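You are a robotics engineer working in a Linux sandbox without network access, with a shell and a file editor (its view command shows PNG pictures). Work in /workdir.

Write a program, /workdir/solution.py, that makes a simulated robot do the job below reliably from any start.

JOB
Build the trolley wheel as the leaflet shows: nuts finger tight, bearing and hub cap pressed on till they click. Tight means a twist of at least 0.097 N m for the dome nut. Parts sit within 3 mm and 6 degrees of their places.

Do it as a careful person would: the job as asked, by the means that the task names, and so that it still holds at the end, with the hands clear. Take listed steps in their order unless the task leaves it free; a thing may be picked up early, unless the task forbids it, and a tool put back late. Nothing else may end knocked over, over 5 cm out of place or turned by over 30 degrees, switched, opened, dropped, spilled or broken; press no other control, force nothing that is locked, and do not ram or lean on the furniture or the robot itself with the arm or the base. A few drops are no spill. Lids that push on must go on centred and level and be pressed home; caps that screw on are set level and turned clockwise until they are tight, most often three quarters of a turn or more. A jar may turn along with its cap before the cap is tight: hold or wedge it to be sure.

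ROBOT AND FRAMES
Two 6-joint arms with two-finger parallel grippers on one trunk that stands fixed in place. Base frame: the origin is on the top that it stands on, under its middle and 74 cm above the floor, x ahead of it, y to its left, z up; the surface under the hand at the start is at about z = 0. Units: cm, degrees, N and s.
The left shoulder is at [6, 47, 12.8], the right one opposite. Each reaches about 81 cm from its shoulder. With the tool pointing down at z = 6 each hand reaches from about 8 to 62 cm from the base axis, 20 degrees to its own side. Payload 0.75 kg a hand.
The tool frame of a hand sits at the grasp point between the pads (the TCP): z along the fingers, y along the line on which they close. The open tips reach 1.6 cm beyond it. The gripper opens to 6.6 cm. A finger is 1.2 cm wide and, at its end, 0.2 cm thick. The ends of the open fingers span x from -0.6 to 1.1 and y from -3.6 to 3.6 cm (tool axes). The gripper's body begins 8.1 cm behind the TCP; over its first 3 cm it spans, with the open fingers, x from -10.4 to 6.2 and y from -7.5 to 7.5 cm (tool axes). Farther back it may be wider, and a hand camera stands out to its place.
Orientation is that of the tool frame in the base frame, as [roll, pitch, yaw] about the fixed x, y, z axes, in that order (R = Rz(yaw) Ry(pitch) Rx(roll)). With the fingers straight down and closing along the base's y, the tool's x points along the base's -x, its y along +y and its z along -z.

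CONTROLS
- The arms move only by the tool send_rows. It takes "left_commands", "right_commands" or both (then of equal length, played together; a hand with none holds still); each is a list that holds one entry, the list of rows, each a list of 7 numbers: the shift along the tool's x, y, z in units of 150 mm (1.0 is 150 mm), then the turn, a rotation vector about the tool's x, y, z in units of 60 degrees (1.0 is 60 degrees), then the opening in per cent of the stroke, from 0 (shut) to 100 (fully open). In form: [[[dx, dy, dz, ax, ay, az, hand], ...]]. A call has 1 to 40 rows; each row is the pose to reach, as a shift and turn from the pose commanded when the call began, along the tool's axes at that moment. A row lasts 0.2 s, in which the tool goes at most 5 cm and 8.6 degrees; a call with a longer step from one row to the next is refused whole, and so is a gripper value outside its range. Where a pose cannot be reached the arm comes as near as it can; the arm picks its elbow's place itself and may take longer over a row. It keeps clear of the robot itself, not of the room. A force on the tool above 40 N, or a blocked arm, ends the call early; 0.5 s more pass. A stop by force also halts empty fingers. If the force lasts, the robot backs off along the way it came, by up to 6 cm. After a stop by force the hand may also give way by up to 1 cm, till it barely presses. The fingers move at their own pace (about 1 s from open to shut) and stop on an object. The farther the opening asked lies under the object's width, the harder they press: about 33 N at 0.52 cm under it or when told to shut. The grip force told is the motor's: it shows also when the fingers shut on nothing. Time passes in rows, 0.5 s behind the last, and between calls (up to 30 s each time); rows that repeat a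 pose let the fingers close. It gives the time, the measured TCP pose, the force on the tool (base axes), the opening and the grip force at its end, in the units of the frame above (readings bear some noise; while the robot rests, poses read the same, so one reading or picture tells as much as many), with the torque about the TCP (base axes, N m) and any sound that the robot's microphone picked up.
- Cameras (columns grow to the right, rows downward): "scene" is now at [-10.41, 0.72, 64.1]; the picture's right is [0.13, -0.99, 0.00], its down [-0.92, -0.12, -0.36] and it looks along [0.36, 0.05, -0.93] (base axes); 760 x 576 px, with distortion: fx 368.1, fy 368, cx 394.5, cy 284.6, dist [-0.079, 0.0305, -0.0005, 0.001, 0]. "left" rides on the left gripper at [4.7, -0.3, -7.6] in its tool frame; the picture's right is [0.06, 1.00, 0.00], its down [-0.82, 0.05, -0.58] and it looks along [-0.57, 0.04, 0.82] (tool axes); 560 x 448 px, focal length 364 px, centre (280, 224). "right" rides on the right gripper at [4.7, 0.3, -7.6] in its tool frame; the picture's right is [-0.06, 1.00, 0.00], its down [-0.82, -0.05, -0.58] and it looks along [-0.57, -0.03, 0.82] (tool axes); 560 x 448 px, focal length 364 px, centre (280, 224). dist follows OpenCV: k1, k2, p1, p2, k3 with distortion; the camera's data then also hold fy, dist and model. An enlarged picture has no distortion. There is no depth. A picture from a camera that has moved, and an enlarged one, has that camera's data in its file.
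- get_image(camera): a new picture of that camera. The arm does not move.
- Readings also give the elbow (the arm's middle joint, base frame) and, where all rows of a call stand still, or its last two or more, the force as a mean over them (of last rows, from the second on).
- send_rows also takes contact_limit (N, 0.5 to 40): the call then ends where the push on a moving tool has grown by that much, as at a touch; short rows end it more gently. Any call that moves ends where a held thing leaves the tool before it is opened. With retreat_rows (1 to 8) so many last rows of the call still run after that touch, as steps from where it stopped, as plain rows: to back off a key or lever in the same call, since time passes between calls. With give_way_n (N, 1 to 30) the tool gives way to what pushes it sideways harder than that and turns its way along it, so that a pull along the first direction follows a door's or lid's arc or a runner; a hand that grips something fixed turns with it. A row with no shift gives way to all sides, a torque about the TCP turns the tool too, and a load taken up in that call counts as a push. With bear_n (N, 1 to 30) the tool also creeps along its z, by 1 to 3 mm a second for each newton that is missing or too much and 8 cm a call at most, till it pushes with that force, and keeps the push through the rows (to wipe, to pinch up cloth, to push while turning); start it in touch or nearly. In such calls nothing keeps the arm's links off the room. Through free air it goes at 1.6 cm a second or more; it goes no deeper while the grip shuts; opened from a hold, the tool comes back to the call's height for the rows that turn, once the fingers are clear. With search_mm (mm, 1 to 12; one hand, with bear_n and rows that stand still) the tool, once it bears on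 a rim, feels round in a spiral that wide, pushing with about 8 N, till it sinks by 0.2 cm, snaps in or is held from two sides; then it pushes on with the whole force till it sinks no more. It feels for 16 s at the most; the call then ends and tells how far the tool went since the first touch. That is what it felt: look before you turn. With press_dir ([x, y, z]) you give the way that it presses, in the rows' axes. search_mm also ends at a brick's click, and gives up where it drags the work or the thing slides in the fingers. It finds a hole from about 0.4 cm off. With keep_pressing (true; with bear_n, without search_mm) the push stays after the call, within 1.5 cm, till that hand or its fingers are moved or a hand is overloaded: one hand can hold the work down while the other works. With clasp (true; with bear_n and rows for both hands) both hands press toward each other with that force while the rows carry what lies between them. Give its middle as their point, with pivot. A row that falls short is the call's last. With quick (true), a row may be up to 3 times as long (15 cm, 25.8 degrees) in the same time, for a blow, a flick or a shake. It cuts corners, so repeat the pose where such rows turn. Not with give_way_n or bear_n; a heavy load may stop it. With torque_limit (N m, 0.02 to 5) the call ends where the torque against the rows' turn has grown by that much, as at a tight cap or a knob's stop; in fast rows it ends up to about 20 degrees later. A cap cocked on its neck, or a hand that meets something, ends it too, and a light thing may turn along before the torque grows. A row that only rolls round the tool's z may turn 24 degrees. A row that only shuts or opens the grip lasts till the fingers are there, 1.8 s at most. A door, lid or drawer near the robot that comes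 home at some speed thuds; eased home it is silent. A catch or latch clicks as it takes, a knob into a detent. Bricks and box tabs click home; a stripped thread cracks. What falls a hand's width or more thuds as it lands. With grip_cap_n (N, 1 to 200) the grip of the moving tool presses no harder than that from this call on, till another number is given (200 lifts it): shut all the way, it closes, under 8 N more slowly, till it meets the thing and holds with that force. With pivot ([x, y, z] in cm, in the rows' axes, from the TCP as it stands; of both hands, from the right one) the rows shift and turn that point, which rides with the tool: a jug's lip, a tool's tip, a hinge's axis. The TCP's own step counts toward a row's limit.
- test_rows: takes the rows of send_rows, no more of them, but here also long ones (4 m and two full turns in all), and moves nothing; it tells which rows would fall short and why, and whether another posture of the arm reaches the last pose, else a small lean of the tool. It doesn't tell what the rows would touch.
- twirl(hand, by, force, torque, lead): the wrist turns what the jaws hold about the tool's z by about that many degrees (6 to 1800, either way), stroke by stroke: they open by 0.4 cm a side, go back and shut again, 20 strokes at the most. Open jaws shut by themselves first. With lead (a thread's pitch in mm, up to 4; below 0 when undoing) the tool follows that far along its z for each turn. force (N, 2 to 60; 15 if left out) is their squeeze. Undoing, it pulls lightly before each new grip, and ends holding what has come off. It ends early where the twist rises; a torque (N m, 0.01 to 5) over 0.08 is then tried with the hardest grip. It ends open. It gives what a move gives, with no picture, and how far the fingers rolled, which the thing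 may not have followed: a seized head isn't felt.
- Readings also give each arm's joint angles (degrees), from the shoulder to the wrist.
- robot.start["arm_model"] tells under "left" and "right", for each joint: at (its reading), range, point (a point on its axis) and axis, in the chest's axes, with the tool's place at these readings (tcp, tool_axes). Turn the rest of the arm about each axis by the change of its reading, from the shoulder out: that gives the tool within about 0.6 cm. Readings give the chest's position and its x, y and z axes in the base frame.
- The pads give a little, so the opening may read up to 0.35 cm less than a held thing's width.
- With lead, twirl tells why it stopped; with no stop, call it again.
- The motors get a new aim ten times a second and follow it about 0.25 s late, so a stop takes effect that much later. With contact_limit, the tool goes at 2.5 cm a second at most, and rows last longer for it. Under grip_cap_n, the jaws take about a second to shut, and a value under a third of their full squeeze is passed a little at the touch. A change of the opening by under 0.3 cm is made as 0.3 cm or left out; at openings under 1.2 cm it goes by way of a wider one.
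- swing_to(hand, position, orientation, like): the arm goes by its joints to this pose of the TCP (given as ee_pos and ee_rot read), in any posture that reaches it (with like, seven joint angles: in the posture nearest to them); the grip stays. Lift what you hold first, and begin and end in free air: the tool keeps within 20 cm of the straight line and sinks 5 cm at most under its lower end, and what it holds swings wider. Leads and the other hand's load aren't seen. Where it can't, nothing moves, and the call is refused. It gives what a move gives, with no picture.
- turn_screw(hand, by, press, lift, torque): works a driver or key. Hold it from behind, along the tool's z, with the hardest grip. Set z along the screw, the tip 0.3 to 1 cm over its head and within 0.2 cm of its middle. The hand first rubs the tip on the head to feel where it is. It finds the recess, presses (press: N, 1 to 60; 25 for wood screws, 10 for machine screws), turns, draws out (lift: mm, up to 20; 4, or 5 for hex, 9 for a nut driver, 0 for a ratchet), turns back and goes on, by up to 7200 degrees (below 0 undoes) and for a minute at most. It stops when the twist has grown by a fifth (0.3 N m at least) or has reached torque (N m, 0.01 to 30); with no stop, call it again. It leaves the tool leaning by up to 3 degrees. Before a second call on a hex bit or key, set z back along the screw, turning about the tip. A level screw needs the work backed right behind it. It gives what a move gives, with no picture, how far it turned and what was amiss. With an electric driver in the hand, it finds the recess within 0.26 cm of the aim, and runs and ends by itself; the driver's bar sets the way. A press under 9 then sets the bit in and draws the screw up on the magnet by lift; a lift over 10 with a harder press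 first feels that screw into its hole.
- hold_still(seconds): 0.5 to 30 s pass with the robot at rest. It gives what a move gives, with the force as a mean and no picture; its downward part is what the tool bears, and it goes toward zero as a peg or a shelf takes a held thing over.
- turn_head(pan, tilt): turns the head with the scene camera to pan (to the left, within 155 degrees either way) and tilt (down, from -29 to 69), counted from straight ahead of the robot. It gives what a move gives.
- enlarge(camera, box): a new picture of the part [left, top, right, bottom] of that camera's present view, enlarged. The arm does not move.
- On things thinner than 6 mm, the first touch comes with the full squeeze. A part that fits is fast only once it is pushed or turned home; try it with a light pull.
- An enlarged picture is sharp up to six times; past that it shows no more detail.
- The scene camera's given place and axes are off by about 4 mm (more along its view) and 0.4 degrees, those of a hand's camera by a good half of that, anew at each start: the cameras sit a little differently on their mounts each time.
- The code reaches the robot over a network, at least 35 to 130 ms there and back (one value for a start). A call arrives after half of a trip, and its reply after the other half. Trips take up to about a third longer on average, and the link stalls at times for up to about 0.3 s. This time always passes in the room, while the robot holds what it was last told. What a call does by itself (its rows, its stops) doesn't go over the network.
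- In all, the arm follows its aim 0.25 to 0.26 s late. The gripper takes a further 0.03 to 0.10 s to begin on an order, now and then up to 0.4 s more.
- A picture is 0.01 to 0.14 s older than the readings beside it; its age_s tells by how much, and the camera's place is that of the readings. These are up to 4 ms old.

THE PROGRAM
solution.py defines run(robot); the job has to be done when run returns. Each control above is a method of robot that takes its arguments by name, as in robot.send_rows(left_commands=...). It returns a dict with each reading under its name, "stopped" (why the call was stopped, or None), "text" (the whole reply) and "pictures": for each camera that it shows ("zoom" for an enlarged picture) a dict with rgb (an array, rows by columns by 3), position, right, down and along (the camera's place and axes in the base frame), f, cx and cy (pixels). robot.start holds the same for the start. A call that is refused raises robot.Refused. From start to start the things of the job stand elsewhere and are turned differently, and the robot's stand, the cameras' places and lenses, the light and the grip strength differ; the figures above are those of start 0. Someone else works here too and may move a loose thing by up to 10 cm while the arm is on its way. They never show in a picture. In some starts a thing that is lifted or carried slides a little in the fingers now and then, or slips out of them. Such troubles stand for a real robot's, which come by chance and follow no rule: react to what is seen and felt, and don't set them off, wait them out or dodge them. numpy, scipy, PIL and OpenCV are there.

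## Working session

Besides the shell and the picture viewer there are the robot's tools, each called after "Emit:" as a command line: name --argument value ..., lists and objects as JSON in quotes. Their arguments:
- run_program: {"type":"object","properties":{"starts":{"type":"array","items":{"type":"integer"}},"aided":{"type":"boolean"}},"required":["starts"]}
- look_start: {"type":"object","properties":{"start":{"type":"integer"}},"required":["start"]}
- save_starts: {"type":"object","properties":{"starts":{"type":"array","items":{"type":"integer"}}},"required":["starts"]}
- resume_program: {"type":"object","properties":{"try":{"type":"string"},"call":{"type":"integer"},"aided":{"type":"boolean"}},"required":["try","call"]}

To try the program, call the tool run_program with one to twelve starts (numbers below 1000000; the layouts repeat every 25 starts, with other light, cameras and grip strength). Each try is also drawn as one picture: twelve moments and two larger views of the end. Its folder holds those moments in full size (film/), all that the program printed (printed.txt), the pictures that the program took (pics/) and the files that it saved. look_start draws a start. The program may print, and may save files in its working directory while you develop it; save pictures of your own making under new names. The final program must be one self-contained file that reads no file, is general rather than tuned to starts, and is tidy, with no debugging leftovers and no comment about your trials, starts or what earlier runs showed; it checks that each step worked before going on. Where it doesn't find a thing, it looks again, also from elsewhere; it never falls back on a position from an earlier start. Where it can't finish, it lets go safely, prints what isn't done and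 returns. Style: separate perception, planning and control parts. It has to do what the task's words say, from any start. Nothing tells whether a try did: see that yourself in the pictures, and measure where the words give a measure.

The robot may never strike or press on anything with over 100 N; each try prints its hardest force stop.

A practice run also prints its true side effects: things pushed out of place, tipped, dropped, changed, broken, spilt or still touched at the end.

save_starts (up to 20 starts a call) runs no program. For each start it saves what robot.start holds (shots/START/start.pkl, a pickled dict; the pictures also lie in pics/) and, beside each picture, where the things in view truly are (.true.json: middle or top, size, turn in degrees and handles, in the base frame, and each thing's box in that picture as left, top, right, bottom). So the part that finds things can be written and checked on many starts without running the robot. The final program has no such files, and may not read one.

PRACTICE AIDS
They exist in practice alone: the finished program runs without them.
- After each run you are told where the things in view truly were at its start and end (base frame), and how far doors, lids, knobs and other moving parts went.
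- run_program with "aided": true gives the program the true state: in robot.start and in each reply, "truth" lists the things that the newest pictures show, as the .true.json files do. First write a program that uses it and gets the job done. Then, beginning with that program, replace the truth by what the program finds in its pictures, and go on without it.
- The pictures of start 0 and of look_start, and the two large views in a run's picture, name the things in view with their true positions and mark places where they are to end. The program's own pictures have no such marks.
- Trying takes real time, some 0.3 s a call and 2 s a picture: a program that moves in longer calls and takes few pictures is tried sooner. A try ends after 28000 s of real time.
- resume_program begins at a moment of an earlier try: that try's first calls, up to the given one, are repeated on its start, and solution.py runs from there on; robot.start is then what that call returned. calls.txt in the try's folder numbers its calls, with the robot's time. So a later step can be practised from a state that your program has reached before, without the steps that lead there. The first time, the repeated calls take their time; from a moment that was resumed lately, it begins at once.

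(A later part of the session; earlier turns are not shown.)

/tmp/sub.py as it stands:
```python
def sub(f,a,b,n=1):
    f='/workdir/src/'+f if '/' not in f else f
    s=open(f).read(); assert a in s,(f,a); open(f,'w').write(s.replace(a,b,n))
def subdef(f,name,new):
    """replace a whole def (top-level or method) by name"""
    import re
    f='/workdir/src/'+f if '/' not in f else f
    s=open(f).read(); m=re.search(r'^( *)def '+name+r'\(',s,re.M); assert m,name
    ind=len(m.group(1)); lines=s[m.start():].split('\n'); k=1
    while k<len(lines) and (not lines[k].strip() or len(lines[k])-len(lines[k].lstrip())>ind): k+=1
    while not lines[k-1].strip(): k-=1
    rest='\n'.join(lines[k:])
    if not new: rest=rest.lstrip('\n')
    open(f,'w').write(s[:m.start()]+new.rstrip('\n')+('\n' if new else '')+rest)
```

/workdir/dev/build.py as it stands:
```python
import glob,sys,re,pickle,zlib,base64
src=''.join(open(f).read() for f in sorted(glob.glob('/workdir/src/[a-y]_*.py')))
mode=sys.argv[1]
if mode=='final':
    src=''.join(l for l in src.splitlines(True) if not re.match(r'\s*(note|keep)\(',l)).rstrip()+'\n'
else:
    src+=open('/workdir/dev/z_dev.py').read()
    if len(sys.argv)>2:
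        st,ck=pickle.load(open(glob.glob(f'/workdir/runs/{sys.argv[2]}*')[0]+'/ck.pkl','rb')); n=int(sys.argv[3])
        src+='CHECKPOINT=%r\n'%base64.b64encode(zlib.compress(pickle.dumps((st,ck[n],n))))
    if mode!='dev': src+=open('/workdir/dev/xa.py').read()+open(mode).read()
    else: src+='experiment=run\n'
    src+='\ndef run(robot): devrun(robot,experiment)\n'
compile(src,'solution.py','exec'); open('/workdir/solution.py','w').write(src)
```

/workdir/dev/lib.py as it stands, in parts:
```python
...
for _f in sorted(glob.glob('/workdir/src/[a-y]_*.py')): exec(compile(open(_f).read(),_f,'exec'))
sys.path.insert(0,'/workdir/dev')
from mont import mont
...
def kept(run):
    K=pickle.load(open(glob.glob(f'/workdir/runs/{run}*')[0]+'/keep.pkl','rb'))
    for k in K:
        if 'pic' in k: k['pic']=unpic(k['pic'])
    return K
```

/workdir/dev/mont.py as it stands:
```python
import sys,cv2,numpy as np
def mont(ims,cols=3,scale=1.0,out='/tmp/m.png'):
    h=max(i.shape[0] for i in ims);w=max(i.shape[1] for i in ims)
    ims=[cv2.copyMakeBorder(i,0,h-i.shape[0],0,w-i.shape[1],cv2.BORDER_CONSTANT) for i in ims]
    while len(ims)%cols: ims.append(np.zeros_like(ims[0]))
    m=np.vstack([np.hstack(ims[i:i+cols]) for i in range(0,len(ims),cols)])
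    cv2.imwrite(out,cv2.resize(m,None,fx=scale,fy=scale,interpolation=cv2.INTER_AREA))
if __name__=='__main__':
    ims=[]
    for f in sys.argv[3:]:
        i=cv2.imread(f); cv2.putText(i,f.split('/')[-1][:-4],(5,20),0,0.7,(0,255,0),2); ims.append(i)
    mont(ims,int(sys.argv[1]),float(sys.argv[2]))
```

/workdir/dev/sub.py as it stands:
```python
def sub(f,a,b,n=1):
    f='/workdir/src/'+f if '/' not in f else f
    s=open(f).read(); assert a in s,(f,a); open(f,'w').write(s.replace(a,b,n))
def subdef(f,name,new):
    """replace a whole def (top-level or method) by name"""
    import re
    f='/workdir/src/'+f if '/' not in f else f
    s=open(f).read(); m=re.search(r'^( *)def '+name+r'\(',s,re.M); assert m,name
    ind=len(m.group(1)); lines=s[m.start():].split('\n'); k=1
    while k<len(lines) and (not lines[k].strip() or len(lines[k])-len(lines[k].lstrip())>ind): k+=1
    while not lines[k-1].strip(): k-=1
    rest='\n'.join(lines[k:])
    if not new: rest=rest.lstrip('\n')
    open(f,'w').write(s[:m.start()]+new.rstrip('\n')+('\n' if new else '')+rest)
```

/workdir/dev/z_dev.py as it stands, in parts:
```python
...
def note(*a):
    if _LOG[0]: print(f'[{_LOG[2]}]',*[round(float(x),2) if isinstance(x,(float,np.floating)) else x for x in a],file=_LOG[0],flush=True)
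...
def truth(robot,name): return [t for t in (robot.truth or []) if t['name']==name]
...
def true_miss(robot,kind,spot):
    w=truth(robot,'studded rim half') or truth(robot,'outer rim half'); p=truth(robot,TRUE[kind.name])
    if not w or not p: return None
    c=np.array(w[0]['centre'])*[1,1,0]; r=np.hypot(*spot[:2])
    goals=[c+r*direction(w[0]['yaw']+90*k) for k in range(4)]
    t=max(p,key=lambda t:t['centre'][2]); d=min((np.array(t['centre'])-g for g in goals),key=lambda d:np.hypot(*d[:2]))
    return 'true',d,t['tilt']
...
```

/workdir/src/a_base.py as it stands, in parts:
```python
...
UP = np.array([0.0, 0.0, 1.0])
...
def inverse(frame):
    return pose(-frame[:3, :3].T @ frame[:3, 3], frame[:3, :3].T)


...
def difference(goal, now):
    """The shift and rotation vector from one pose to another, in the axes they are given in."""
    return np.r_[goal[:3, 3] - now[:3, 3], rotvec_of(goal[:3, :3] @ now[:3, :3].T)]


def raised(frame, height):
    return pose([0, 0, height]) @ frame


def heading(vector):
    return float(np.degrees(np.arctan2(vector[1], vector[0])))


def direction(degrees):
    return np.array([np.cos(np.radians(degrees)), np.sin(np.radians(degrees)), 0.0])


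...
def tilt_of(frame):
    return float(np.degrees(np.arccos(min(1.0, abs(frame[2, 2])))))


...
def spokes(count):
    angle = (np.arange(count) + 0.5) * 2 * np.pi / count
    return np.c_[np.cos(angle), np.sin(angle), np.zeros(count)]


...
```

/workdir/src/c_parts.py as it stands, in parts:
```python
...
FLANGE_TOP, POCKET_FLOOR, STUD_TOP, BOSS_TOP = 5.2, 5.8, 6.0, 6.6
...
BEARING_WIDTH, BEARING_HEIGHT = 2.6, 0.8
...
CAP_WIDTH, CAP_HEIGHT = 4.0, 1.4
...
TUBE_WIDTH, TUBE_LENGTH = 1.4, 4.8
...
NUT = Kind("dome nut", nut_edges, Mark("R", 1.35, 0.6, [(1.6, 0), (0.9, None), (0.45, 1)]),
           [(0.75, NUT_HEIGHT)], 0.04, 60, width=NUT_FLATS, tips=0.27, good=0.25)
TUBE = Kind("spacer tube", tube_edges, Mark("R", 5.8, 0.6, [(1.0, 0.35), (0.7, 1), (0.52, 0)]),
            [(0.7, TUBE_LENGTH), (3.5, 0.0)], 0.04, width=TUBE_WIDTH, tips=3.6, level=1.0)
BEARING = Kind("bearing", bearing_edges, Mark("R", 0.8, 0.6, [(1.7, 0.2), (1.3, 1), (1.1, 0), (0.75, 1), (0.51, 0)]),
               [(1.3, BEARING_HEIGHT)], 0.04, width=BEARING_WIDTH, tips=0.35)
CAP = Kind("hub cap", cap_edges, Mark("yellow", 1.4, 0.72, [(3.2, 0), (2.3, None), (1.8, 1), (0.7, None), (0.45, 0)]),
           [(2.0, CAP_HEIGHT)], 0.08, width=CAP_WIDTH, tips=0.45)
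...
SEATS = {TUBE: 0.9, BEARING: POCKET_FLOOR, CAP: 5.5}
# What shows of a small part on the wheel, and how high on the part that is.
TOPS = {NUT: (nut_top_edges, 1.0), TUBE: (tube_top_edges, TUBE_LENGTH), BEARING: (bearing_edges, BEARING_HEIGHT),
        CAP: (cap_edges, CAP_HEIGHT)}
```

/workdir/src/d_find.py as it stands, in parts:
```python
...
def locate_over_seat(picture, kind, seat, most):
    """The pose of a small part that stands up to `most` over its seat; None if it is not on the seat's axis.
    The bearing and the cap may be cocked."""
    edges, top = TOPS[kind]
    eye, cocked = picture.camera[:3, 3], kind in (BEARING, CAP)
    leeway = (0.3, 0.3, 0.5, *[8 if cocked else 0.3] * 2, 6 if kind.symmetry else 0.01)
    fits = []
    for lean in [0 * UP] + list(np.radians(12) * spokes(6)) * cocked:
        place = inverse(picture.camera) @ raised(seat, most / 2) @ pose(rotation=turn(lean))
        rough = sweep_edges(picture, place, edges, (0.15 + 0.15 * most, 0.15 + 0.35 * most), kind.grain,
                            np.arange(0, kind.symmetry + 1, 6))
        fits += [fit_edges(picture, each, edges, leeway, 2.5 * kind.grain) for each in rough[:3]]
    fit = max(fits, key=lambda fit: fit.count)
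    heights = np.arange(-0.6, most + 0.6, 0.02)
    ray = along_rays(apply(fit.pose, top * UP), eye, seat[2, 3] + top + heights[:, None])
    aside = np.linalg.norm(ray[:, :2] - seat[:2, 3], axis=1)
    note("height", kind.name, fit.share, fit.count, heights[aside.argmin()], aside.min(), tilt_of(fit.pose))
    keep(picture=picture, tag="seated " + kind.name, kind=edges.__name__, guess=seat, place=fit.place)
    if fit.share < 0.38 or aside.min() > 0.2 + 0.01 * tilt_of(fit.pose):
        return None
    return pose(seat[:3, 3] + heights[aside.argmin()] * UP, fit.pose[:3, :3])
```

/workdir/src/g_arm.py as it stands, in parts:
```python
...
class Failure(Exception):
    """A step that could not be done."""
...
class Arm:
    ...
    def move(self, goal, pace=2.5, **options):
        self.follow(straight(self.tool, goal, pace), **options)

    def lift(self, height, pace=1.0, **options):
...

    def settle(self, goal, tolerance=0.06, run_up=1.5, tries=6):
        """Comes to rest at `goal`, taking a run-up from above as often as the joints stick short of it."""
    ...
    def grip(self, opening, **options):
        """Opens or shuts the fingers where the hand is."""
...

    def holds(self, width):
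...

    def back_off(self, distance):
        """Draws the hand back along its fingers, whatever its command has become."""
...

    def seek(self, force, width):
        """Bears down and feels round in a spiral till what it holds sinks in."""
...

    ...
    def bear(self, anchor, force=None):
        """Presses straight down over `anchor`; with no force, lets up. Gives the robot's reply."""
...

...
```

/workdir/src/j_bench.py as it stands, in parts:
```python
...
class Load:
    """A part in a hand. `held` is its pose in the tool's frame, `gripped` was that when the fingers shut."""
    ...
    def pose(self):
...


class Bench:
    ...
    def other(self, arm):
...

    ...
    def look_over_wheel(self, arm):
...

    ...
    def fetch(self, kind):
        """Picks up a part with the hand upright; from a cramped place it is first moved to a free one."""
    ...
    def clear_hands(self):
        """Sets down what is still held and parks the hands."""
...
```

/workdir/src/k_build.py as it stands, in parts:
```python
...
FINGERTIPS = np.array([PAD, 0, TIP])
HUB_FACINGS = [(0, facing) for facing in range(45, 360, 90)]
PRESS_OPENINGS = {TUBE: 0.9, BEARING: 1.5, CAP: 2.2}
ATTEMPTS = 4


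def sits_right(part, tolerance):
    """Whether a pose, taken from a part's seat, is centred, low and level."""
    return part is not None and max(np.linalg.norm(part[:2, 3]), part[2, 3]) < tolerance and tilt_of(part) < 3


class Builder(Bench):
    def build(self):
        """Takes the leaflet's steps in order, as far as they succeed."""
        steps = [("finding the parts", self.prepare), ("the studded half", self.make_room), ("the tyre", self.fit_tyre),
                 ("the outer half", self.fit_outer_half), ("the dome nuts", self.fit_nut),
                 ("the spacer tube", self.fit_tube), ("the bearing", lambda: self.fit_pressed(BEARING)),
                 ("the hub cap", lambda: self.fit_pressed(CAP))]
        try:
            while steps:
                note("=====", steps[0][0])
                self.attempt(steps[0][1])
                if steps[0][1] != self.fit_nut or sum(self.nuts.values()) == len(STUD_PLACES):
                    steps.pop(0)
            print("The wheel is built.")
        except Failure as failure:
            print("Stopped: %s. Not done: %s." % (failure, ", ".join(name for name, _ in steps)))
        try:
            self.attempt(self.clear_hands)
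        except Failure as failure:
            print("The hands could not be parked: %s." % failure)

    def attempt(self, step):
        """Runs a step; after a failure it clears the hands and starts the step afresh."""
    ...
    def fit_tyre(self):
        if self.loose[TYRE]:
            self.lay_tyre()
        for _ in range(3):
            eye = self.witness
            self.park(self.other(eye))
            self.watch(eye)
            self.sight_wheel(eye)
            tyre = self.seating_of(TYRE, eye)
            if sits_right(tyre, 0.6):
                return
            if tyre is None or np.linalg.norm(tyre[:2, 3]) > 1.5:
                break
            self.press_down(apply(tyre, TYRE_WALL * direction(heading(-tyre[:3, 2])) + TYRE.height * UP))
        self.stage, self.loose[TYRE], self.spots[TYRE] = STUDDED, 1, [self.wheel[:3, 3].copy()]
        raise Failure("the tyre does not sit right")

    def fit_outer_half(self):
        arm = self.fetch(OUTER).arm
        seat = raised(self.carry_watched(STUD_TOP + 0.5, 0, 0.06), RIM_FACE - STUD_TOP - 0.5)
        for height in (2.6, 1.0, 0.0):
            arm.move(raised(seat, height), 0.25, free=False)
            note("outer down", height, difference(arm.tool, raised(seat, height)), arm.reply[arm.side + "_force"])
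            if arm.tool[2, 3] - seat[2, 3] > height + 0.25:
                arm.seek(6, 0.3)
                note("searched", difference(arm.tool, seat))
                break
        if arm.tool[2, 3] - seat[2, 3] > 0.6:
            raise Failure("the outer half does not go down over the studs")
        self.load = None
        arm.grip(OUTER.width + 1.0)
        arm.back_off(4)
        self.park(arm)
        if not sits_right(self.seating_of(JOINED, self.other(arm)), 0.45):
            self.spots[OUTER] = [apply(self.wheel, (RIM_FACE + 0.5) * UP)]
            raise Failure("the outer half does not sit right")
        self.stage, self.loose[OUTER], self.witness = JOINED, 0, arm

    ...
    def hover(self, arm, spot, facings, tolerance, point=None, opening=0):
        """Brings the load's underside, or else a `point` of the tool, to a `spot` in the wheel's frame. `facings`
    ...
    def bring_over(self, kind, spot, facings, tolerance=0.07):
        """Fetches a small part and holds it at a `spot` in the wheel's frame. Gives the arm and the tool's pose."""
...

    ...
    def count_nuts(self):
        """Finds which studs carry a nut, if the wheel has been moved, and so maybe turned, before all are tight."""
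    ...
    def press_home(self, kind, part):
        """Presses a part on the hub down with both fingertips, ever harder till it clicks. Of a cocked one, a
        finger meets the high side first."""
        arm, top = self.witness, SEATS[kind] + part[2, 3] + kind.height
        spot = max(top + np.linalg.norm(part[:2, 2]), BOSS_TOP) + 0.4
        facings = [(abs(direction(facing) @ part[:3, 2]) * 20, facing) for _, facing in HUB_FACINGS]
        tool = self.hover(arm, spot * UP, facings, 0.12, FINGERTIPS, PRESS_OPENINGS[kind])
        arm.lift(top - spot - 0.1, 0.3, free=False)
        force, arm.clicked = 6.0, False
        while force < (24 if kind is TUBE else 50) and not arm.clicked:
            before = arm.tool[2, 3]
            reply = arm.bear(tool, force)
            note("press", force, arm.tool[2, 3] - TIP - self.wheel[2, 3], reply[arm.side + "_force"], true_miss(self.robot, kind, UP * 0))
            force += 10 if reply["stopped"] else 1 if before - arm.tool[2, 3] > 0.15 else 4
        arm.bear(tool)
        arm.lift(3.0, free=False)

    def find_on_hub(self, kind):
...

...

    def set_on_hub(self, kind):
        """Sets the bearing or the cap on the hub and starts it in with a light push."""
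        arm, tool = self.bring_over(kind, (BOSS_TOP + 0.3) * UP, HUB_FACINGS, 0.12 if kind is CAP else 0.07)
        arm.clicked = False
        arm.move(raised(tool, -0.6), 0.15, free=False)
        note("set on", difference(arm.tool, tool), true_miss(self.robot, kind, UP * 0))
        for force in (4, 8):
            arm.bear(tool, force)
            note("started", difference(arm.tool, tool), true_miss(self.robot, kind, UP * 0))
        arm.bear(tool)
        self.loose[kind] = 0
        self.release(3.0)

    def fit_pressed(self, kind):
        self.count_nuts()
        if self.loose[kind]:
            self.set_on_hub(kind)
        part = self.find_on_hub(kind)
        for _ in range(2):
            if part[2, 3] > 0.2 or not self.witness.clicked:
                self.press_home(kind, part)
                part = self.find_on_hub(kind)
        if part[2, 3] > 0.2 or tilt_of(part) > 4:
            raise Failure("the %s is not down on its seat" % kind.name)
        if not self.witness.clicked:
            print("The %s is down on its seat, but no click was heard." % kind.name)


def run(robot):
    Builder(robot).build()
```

View /tmp/m.png

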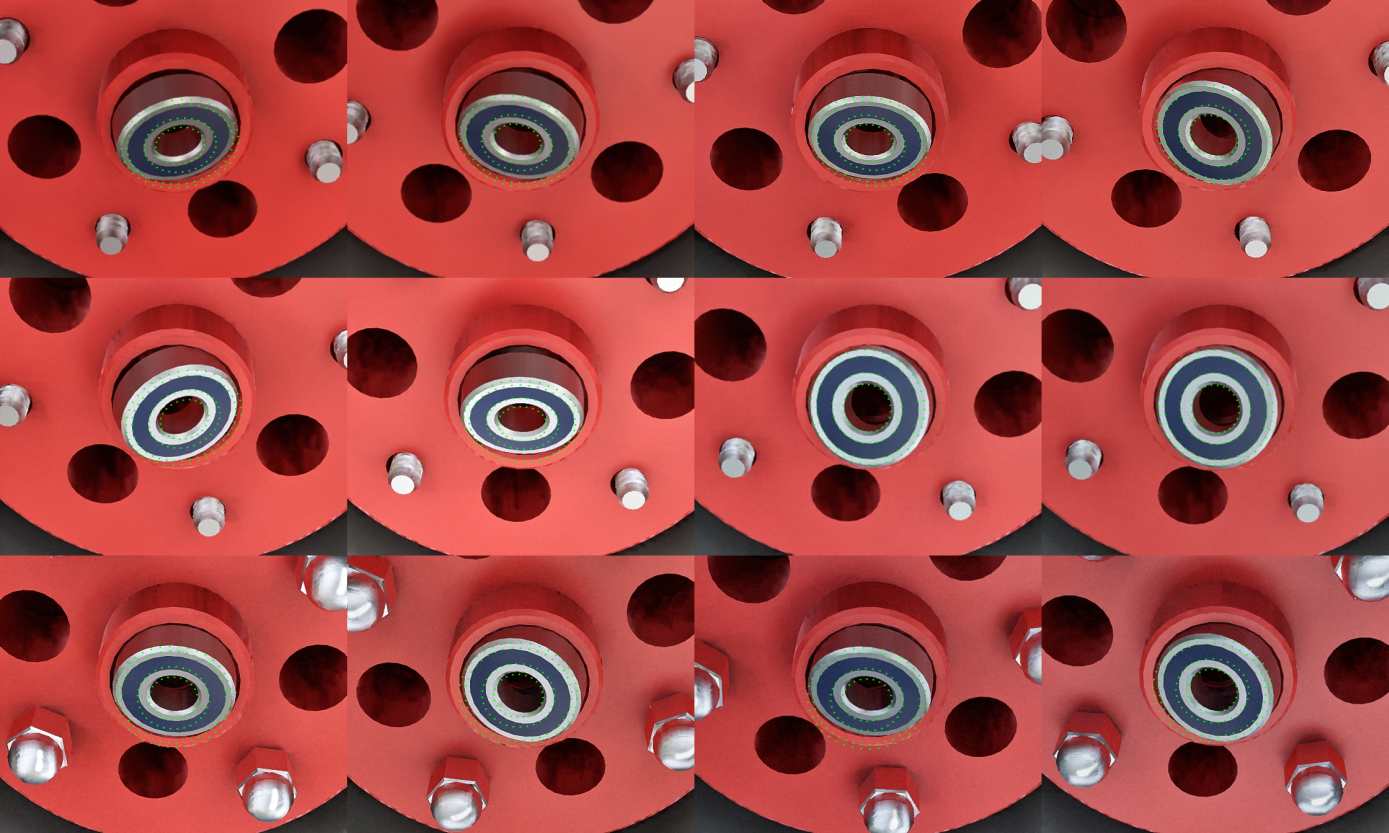

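```bash
cd /workdir && cat > /tmp/c2.py <<'E'
import sys; sys.path.insert(0,'/workdir/dev')
from sub import *
sub('/workdir/src/d_find.py','list(np.radians(12) * spokes(6)) * cocked','list(np.radians(20) * spokes(8)) * cocked')
E
python3 /tmp/c2.py; cat > /tmp/c1.py <<'E'
import sys,time; sys.path.insert(0,'/workdir/dev')
import lib
from lib import *
L=[]
lib.note=lambda *a: L.append(a)
for run in sorted(glob.glob('/workdir/runs/029_start*')+glob.glob('/workdir/runs/028_start[23]6')):
    run=run.split('/')[-1]
    for kind,tag in ((BEARING,'seated bearing'),(CAP,'seated hub cap')):
        K=[k for k in kept(run) if k.get('tag')==tag]
        for k in K[:3]:
            t=time.time(); p=locate_over_seat(k['pic'],kind,k['guess'],1.2)
            print(run,k['call'],np.round(L[-1][2:],2),kind.name,None if p is None else round(heading(p[:3,2])),round(time.time()-t,1))
E
python3 /tmp/c1.py
```

```text
028_start26 657 [ 0.72 98.    0.56  0.02 14.33] bearing -84 0.2
028_start26 661 [  0.82 111.     0.46   0.09  14.3 ] bearing -85 0.2
028_start26 666 [ 0.73 99.    0.48  0.08 14.25] bearing -85 0.2
028_start36 729 [ 0.71 96.    0.54  0.03 16.01] bearing -100 0.2
028_start36 733 [  0.82 111.     0.44   0.11  16.02] bearing -99 0.2
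028_start36 738 [ 0.72 98.    0.54  0.07 15.93] bearing -100 0.2
029_start50 234 [  0.76 103.     0.04   0.     0.07] bearing -94 0.2
029_start50 260 [  0.77 105.    -0.04   0.     0.15] bearing -104 0.2
029_start50 338 [ 0.86 83.   -0.46  0.11 21.27] hub cap -118 0.2
029_start50 357 [ 0.89 85.    0.04  0.01  0.32] hub cap -32 0.2
029_start51 218 [  0.82 112.     0.14   0.08  19.32] bearing 139 0.2
029_start51 242 [  0.83 113.     0.14   0.07  18.7 ] bearing 140 0.2
029_start51 269 [  0.83 113.     0.16   0.09  18.76] bearing 140 0.2
029_start53 253 [  0.85 115.     0.18   0.09  22.42] bearing -75 0.2
029_start53 276 [  0.79 108.     0.08   0.01   0.08] bearing -161 0.2
029_start53 296 [  0.83 113.    -0.02   0.     0.06] bearing -155 0.2
029_start53 399 [ 1.   96.    1.1   0.35 19.26] hub cap 118 0.2
029_start53 419 [ 1.   96.    0.    0.    0.08] hub cap -20 0.2
029_start54 154 [  0.87 118.     0.1    0.01   0.07] bearing -13 0.2
029_start54 172 [  0.84 114.    -0.02   0.01   0.06] bearing 45 0.2
029_start54 215 [ 0.84 81.   -0.6   0.12 23.61] hub cap 112 0.2
029_start54 242 [ 0.92 88.    0.    0.01  0.23] hub cap 8 0.2
029_start54 265 [ 0.9  86.    0.    0.01  0.14] hub cap 6 0.2
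029_start55 189 [ 0.41 56.    0.56  0.06 19.94] bearing 110 0.2
029_start55 193 [ 0.73 99.    0.58  0.06 22.37] bearing 104 0.2
029_start55 198 [  0.74 101.     0.5    0.13  22.32] bearing 104 0.2
029_start55 259 [ 0.93 89.   -0.2   0.14 16.21] hub cap -81 0.2
029_start55 282 [ 0.93 89.    0.04  0.    0.02] hub cap -22 0.2
029_start56 210 [ 0.46 62.    0.54  0.06 17.93] bearing 50 0.2
029_start56 214 [ 0.68 92.    0.42  0.13 19.35] bearing 58 0.2
029_start56 232 [ 0.72 98.    0.04  0.    0.25] bearing 52 0.2
029_start56 278 [ 1.   96.    0.16  0.    0.07] hub cap -14 0.2
029_start56 306 [ 1.   96.    0.    0.    0.14] hub cap -67 0.2
029_start58 189 [  0.86 117.     0.26   0.07  16.31] bearing -62 0.2
029_start58 208 [  0.86 117.     0.     0.     0.02] bearing -19 0.2
029_start58 278 [ 0.97 93.    0.98  0.65 26.43] hub cap None 0.2
029_start58 282 [ 0.68 65.    1.64  0.11 25.76] hub cap 147 0.2
029_start58 305 [ 1.   96.    0.02  0.01  0.03] hub cap -62 0.2
029_start60 203 [  0.76 103.     0.14   0.02   0.25] bearing -155 0.2
029_start60 226 [  0.8  109.     0.     0.01   0.03] bearing -150 0.2
029_start60 307 [ 0.96 92.    0.92  0.46 19.81] hub cap None 0.2
029_start60 311 [ 0.92 88.    1.34  0.06 20.  ] hub cap 144 0.2
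029_start60 336 [ 0.92 88.    0.02  0.    0.14] hub cap -16 0.2
029_start61 186 [  0.84 114.     0.52   0.13  22.99] bearing -14 0.2
029_start61 190 [  0.83 113.     0.66   0.    22.9 ] bearing -14 0.2
029_start61 195 [  0.8  109.     0.28   0.13  23.  ] bearing -15 0.2
029_start61 245 [ 0.97 93.    0.28  0.37 16.33] hub cap None 0.2
029_start61 249 [ 0.99 95.   -0.18  0.05 16.21] hub cap 170 0.2
029_start61 272 [ 1.   96.    0.02  0.    0.09] hub cap 37 0.2
```

```bash
cd /workdir && cat > /tmp/c2.py <<'E'
import sys; sys.path.insert(0,'/workdir/dev')
from sub import *
sub('/workdir/src/c_parts.py','''# What shows of a small part on the wheel, and how high on the part that is.
TOPS = {NUT: (nut_top_edges, 1.0), TUBE: (tube_top_edges, TUBE_LENGTH), BEARING: (bearing_edges, BEARING_HEIGHT),
        CAP: (cap_edges, CAP_HEIGHT)}''','''# What shows of a small part on the wheel, and the height of the point in it that keeps to the seat's axis.
TOPS = {NUT: (nut_top_edges, 1.0), TUBE: (tube_top_edges, TUBE_LENGTH), BEARING: (bearing_edges, 0.5),
        CAP: (cap_edges, 0.0)}''')
E
python3 /tmp/c2.py; python3 /tmp/c1.py | awk '{t=$0; sub(/.*\[/,"",t); split(t,a,/[] ]+/); print}' | grep -E " (1[0-9]|2[0-9])\.[0-9]* *\]"; grep -h "true" runs/029_start{50,53,54,55,58,60,61}/notes.txt | grep -E "^\[(338|399|215|259|278|307|245)\]"
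```

```text
028_start26 657 [ 0.72 98.    0.44  0.01 14.33] bearing -84 0.2
028_start26 661 [  0.82 111.     0.42   0.02  14.3 ] bearing -85 0.2
028_start26 666 [ 0.73 99.    0.4   0.02 14.25] bearing -85 0.2
028_start36 729 [ 0.71 96.    0.44  0.   16.01] bearing -100 0.2
028_start36 733 [  0.82 111.     0.42   0.03  16.02] bearing -99 0.2
028_start36 738 [ 0.72 98.    0.42  0.03 15.93] bearing -100 0.2
029_start50 338 [ 0.86 83.    0.54  0.02 21.27] hub cap -118 0.2
029_start51 218 [  0.82 112.     0.32   0.02  19.32] bearing 139 0.2
029_start51 242 [  0.83 113.     0.3    0.02  18.7 ] bearing 140 0.2
029_start51 269 [  0.83 113.     0.32   0.03  18.76] bearing 140 0.2
029_start53 253 [  0.85 115.     0.38   0.02  22.42] bearing -75 0.2
029_start53 399 [ 1.   96.    0.66  0.02 19.26] hub cap 118 0.2
029_start54 215 [ 0.84 81.    0.42  0.03 23.61] hub cap 112 0.2
029_start55 189 [ 0.41 56.    0.42  0.01 19.94] bearing 110 0.2
029_start55 193 [ 0.73 99.    0.44  0.   22.37] bearing 104 0.2
029_start55 198 [  0.74 101.     0.5    0.01  22.32] bearing 104 0.2
029_start55 259 [ 0.93 89.    0.54  0.01 16.21] hub cap -81 0.2
029_start56 210 [ 0.46 62.    0.42  0.02 17.93] bearing 50 0.2
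029_start56 214 [ 0.68 92.    0.4   0.04 19.35] bearing 58 0.2
029_start58 189 [  0.86 117.     0.38   0.02  16.31] bearing -62 0.2
029_start58 278 [ 0.97 93.    0.7   0.1  26.43] hub cap 147 0.2
029_start58 282 [ 0.68 65.    0.82  0.03 25.76] hub cap 147 0.2
029_start60 307 [ 0.96 92.    0.66  0.04 19.81] hub cap 143 0.2
029_start60 311 [ 0.92 88.    0.66  0.01 20.  ] hub cap 144 0.2
029_start61 186 [  0.84 114.     0.46   0.03  22.99] bearing -14 0.2
029_start61 190 [  0.83 113.     0.48   0.01  22.9 ] bearing -14 0.2
029_start61 195 [  0.8  109.     0.42   0.03  23.  ] bearing -15 0.2
029_start61 245 [ 0.97 93.    0.6   0.01 16.33] hub cap 170 0.2
029_start61 249 [ 0.99 95.    0.6   0.   16.21] hub cap 170 0.2
[338] ('true', array([-0.1, -0.3,  6.8]), 20)
[245] started [ 0.07  0.02 -0.55 -0.   -0.    0.  ] ('true', array([0. , 0.3, 6.9]), 9)
[399] ('true', array([-0.2,  0.2,  6.8]), 19)
[215] ('true', array([-0.1,  0.4,  6.7]), 24)
[259] press 44.0 6.95 [-1.1, -0.2, 2.4] ('true', array([0.1, 0. , 6.2]), 0)
[259] ('true', array([ 0. , -0.2,  6.7]), 16)
```

```bash
cd /workdir && cat > /tmp/c2.py <<'E'
import sys; sys.path.insert(0,'/workdir/dev')
from sub import *
F='/workdir/src/k_build.py'
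sub(F,'''def sits_right(part, tolerance):
    """Whether a pose, taken from a part's seat, is centred, low and level."""
    return part is not None and max(np.linalg.norm(part[:2, 3]), part[2, 3]) < tolerance and tilt_of(part) < 3
''','''def sits_right(part, aside, above):
    """Whether a pose, taken from a part's seat, is centred, low and level."""
    return part is not None and np.linalg.norm(part[:2, 3]) < aside and part[2, 3] < above and tilt_of(part) < 3
''')
sub(F,'sits_right(tyre, 0.6)','sits_right(tyre, 0.6, 0.6)')
sub(F,'self.other(arm)), 0.45)','self.other(arm)), 1.2, 0.45)')
sub(F,'force, arm.clicked = 6.0, False','force = 6.0')
sub(F,'while force < (24 if kind is TUBE else 50) and not arm.clicked:','while force < 24 if kind is TUBE else force < 50 and not self.clicked():')
subdef(F,'set_on_hub','''    def set_on_hub(self, kind):
        """Sets the bearing or the cap on the hub and starts it in with a light push."""
        arm, tool = self.bring_over(kind, (BOSS_TOP + 0.3) * UP, HUB_FACINGS, 0.12 if kind is CAP else 0.07)
        for each in self.arms:
            each.clicked = False
        arm.move(raised(tool, -0.6), 0.15, free=False)
        note("set on", difference(arm.tool, tool), true_miss(self.robot, kind, UP * 0))
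        for force in (4, 8):
            arm.bear(tool, force)
            note("started", difference(arm.tool, tool), true_miss(self.robot, kind, UP * 0))
        arm.bear(tool)
        if kind is BEARING and arm.tool[2, 3] > tool[2, 3] - 0.6 and SEEK:
            arm.seek(6, 0.3)
            note("sought", difference(arm.tool, tool), true_miss(self.robot, kind, UP * 0))
        self.load, self.loose[kind] = None, 0
        arm.grip(kind.width + 0.9)
        arm.back_off(3)

    def take_bearing_off(self, part):
        """Lifts a cocked bearing off the hub, by the ends of the line that it has tipped about."""
        arm, facings = self.witness, [(0, heading(part[:3, 2]) + way) for way in (0, 180)]
        tool = raised(self.hover(arm, (BOSS_TOP + 1.3) * UP, facings, 0.1, FINGERTIPS, BEARING.width + 0.45), -1.35)
        arm.move(tool, 0.3, free=False)
        arm.bear(tool)
        arm.grip(0)
        note("taken off", difference(arm.tool, tool), arm.width, true_miss(self.robot, BEARING, UP * 0))
        if not arm.holds(BEARING.width):
            raise Failure("the fingers missed the bearing")
        self.load = Load(arm, BEARING, inverse(arm.tool) @ self.wheel @ raised(part, SEATS[BEARING]))
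        self.loose[BEARING] = 1
        arm.lift(3.0, 0.5, free=False)

    def clicked(self):
        return any(arm.clicked for arm in self.arms)
''')
subdef(F,'fit_pressed','''    def fit_pressed(self, kind):
        self.count_nuts()
        set_on_now = self.loose[kind]
        if set_on_now:
            self.set_on_hub(kind)
        part = self.find_on_hub(kind)
        if kind is BEARING and set_on_now and tilt_of(part) > 8:
            self.take_bearing_off(part)
            raise Failure("the bearing lay cocked on the hub")
        for _ in range(2):
            if part[2, 3] > 0.2 or not self.clicked():
                self.press_home(kind, part)
                part = self.find_on_hub(kind)
        if part[2, 3] > 0.2 or tilt_of(part) > 4:
            raise Failure("the %s is not down on its seat" % kind.name)
        if not self.clicked():
            print("The %s is down on its seat, but no click was heard." % kind.name)
''')
sub(F,'ATTEMPTS = 4\n','ATTEMPTS = 6\nSEEK = True\n')
E
python3 /tmp/c2.py; cat > dev/x10.py <<'E'
def experiment(robot):
    global SEEK
    b=Builder(robot); k=int(abs(truth(robot,'studded rim half')[0]['yaw']))
    for s in (b.prepare,b.make_room,b.fit_tyre,b.fit_outer_half): b.attempt(s)
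    b.look_over_wheel(b.witness); b.moved=False
    spot=(BOSS_TOP+.3)*UP
    def trials():
        arm=b.fetch(BEARING).arm
        for i,r in enumerate((.15,.25,.1)):
            a=(k*45+i*135)%360; note('=====','offset',r,a)
            tool=b.hover(arm,spot,HUB_FACINGS,.07)@pose(r*direction(a)); arm.settle(tool,.05,1.2,4)
            arm.move(raised(tool,-.6),.15,free=False)
            for f in (4,8): arm.bear(tool,f)
            note("started", difference(arm.tool, tool), true_miss(robot, BEARING, UP * 0))
            arm.bear(tool); arm.seek(6,.3)
            note("sought", difference(arm.tool, tool), true_miss(robot, BEARING, UP * 0),truth(robot,'outer rim half')[0]['centre'],b.wheel[:3,3])
            arm.back_off(3)
    try: trials()
    except Failure as f: note('FAILURE',f); b.clear_hands()
    first=[1]
    def off(self,kind,spot,facings,tol=.07):
        global SEEK
        arm=b.load.arm if b.load else b.fetch(kind).arm
        tool=b.hover(arm,spot,facings,tol); SEEK=not first
        if first: first.pop(); tool=tool@pose(.2*direction(k*45)); arm.settle(tool,.05,1.2,4)
        return arm,tool
    Builder.bring_over=off; note('===== cock it')
    try: b.attempt(lambda:b.fit_pressed(BEARING))
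    except Failure as f: print(f)
E
python3 dev/build.py dev/x10.py; sed -n '/def press_home/,/def find_on_hub/p' src/k_build.py
```

```text
    def press_home(self, kind, part):
        """Presses a part on the hub down with both fingertips, ever harder till it clicks. Of a cocked one, a
        finger meets the high side first."""
        arm, top = self.witness, SEATS[kind] + part[2, 3] + kind.height
        spot = max(top + np.linalg.norm(part[:2, 2]), BOSS_TOP) + 0.4
        facings = [(abs(direction(facing) @ part[:3, 2]) * 20, facing) for _, facing in HUB_FACINGS]
        tool = self.hover(arm, spot * UP, facings, 0.12, FINGERTIPS, PRESS_OPENINGS[kind])
        arm.lift(top - spot - 0.1, 0.3, free=False)
        force = 6.0
        while force < 24 if kind is TUBE else force < 50 and not self.clicked():
            before = arm.tool[2, 3]
            reply = arm.bear(tool, force)
            note("press", force, arm.tool[2, 3] - TIP - self.wheel[2, 3], reply[arm.side + "_force"], true_miss(self.robot, kind, UP * 0))
            force += 10 if reply["stopped"] else 1 if before - arm.tool[2, 3] > 0.15 else 4
        arm.bear(tool)
        arm.lift(3.0, free=False)

    def find_on_hub(self, kind):
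```

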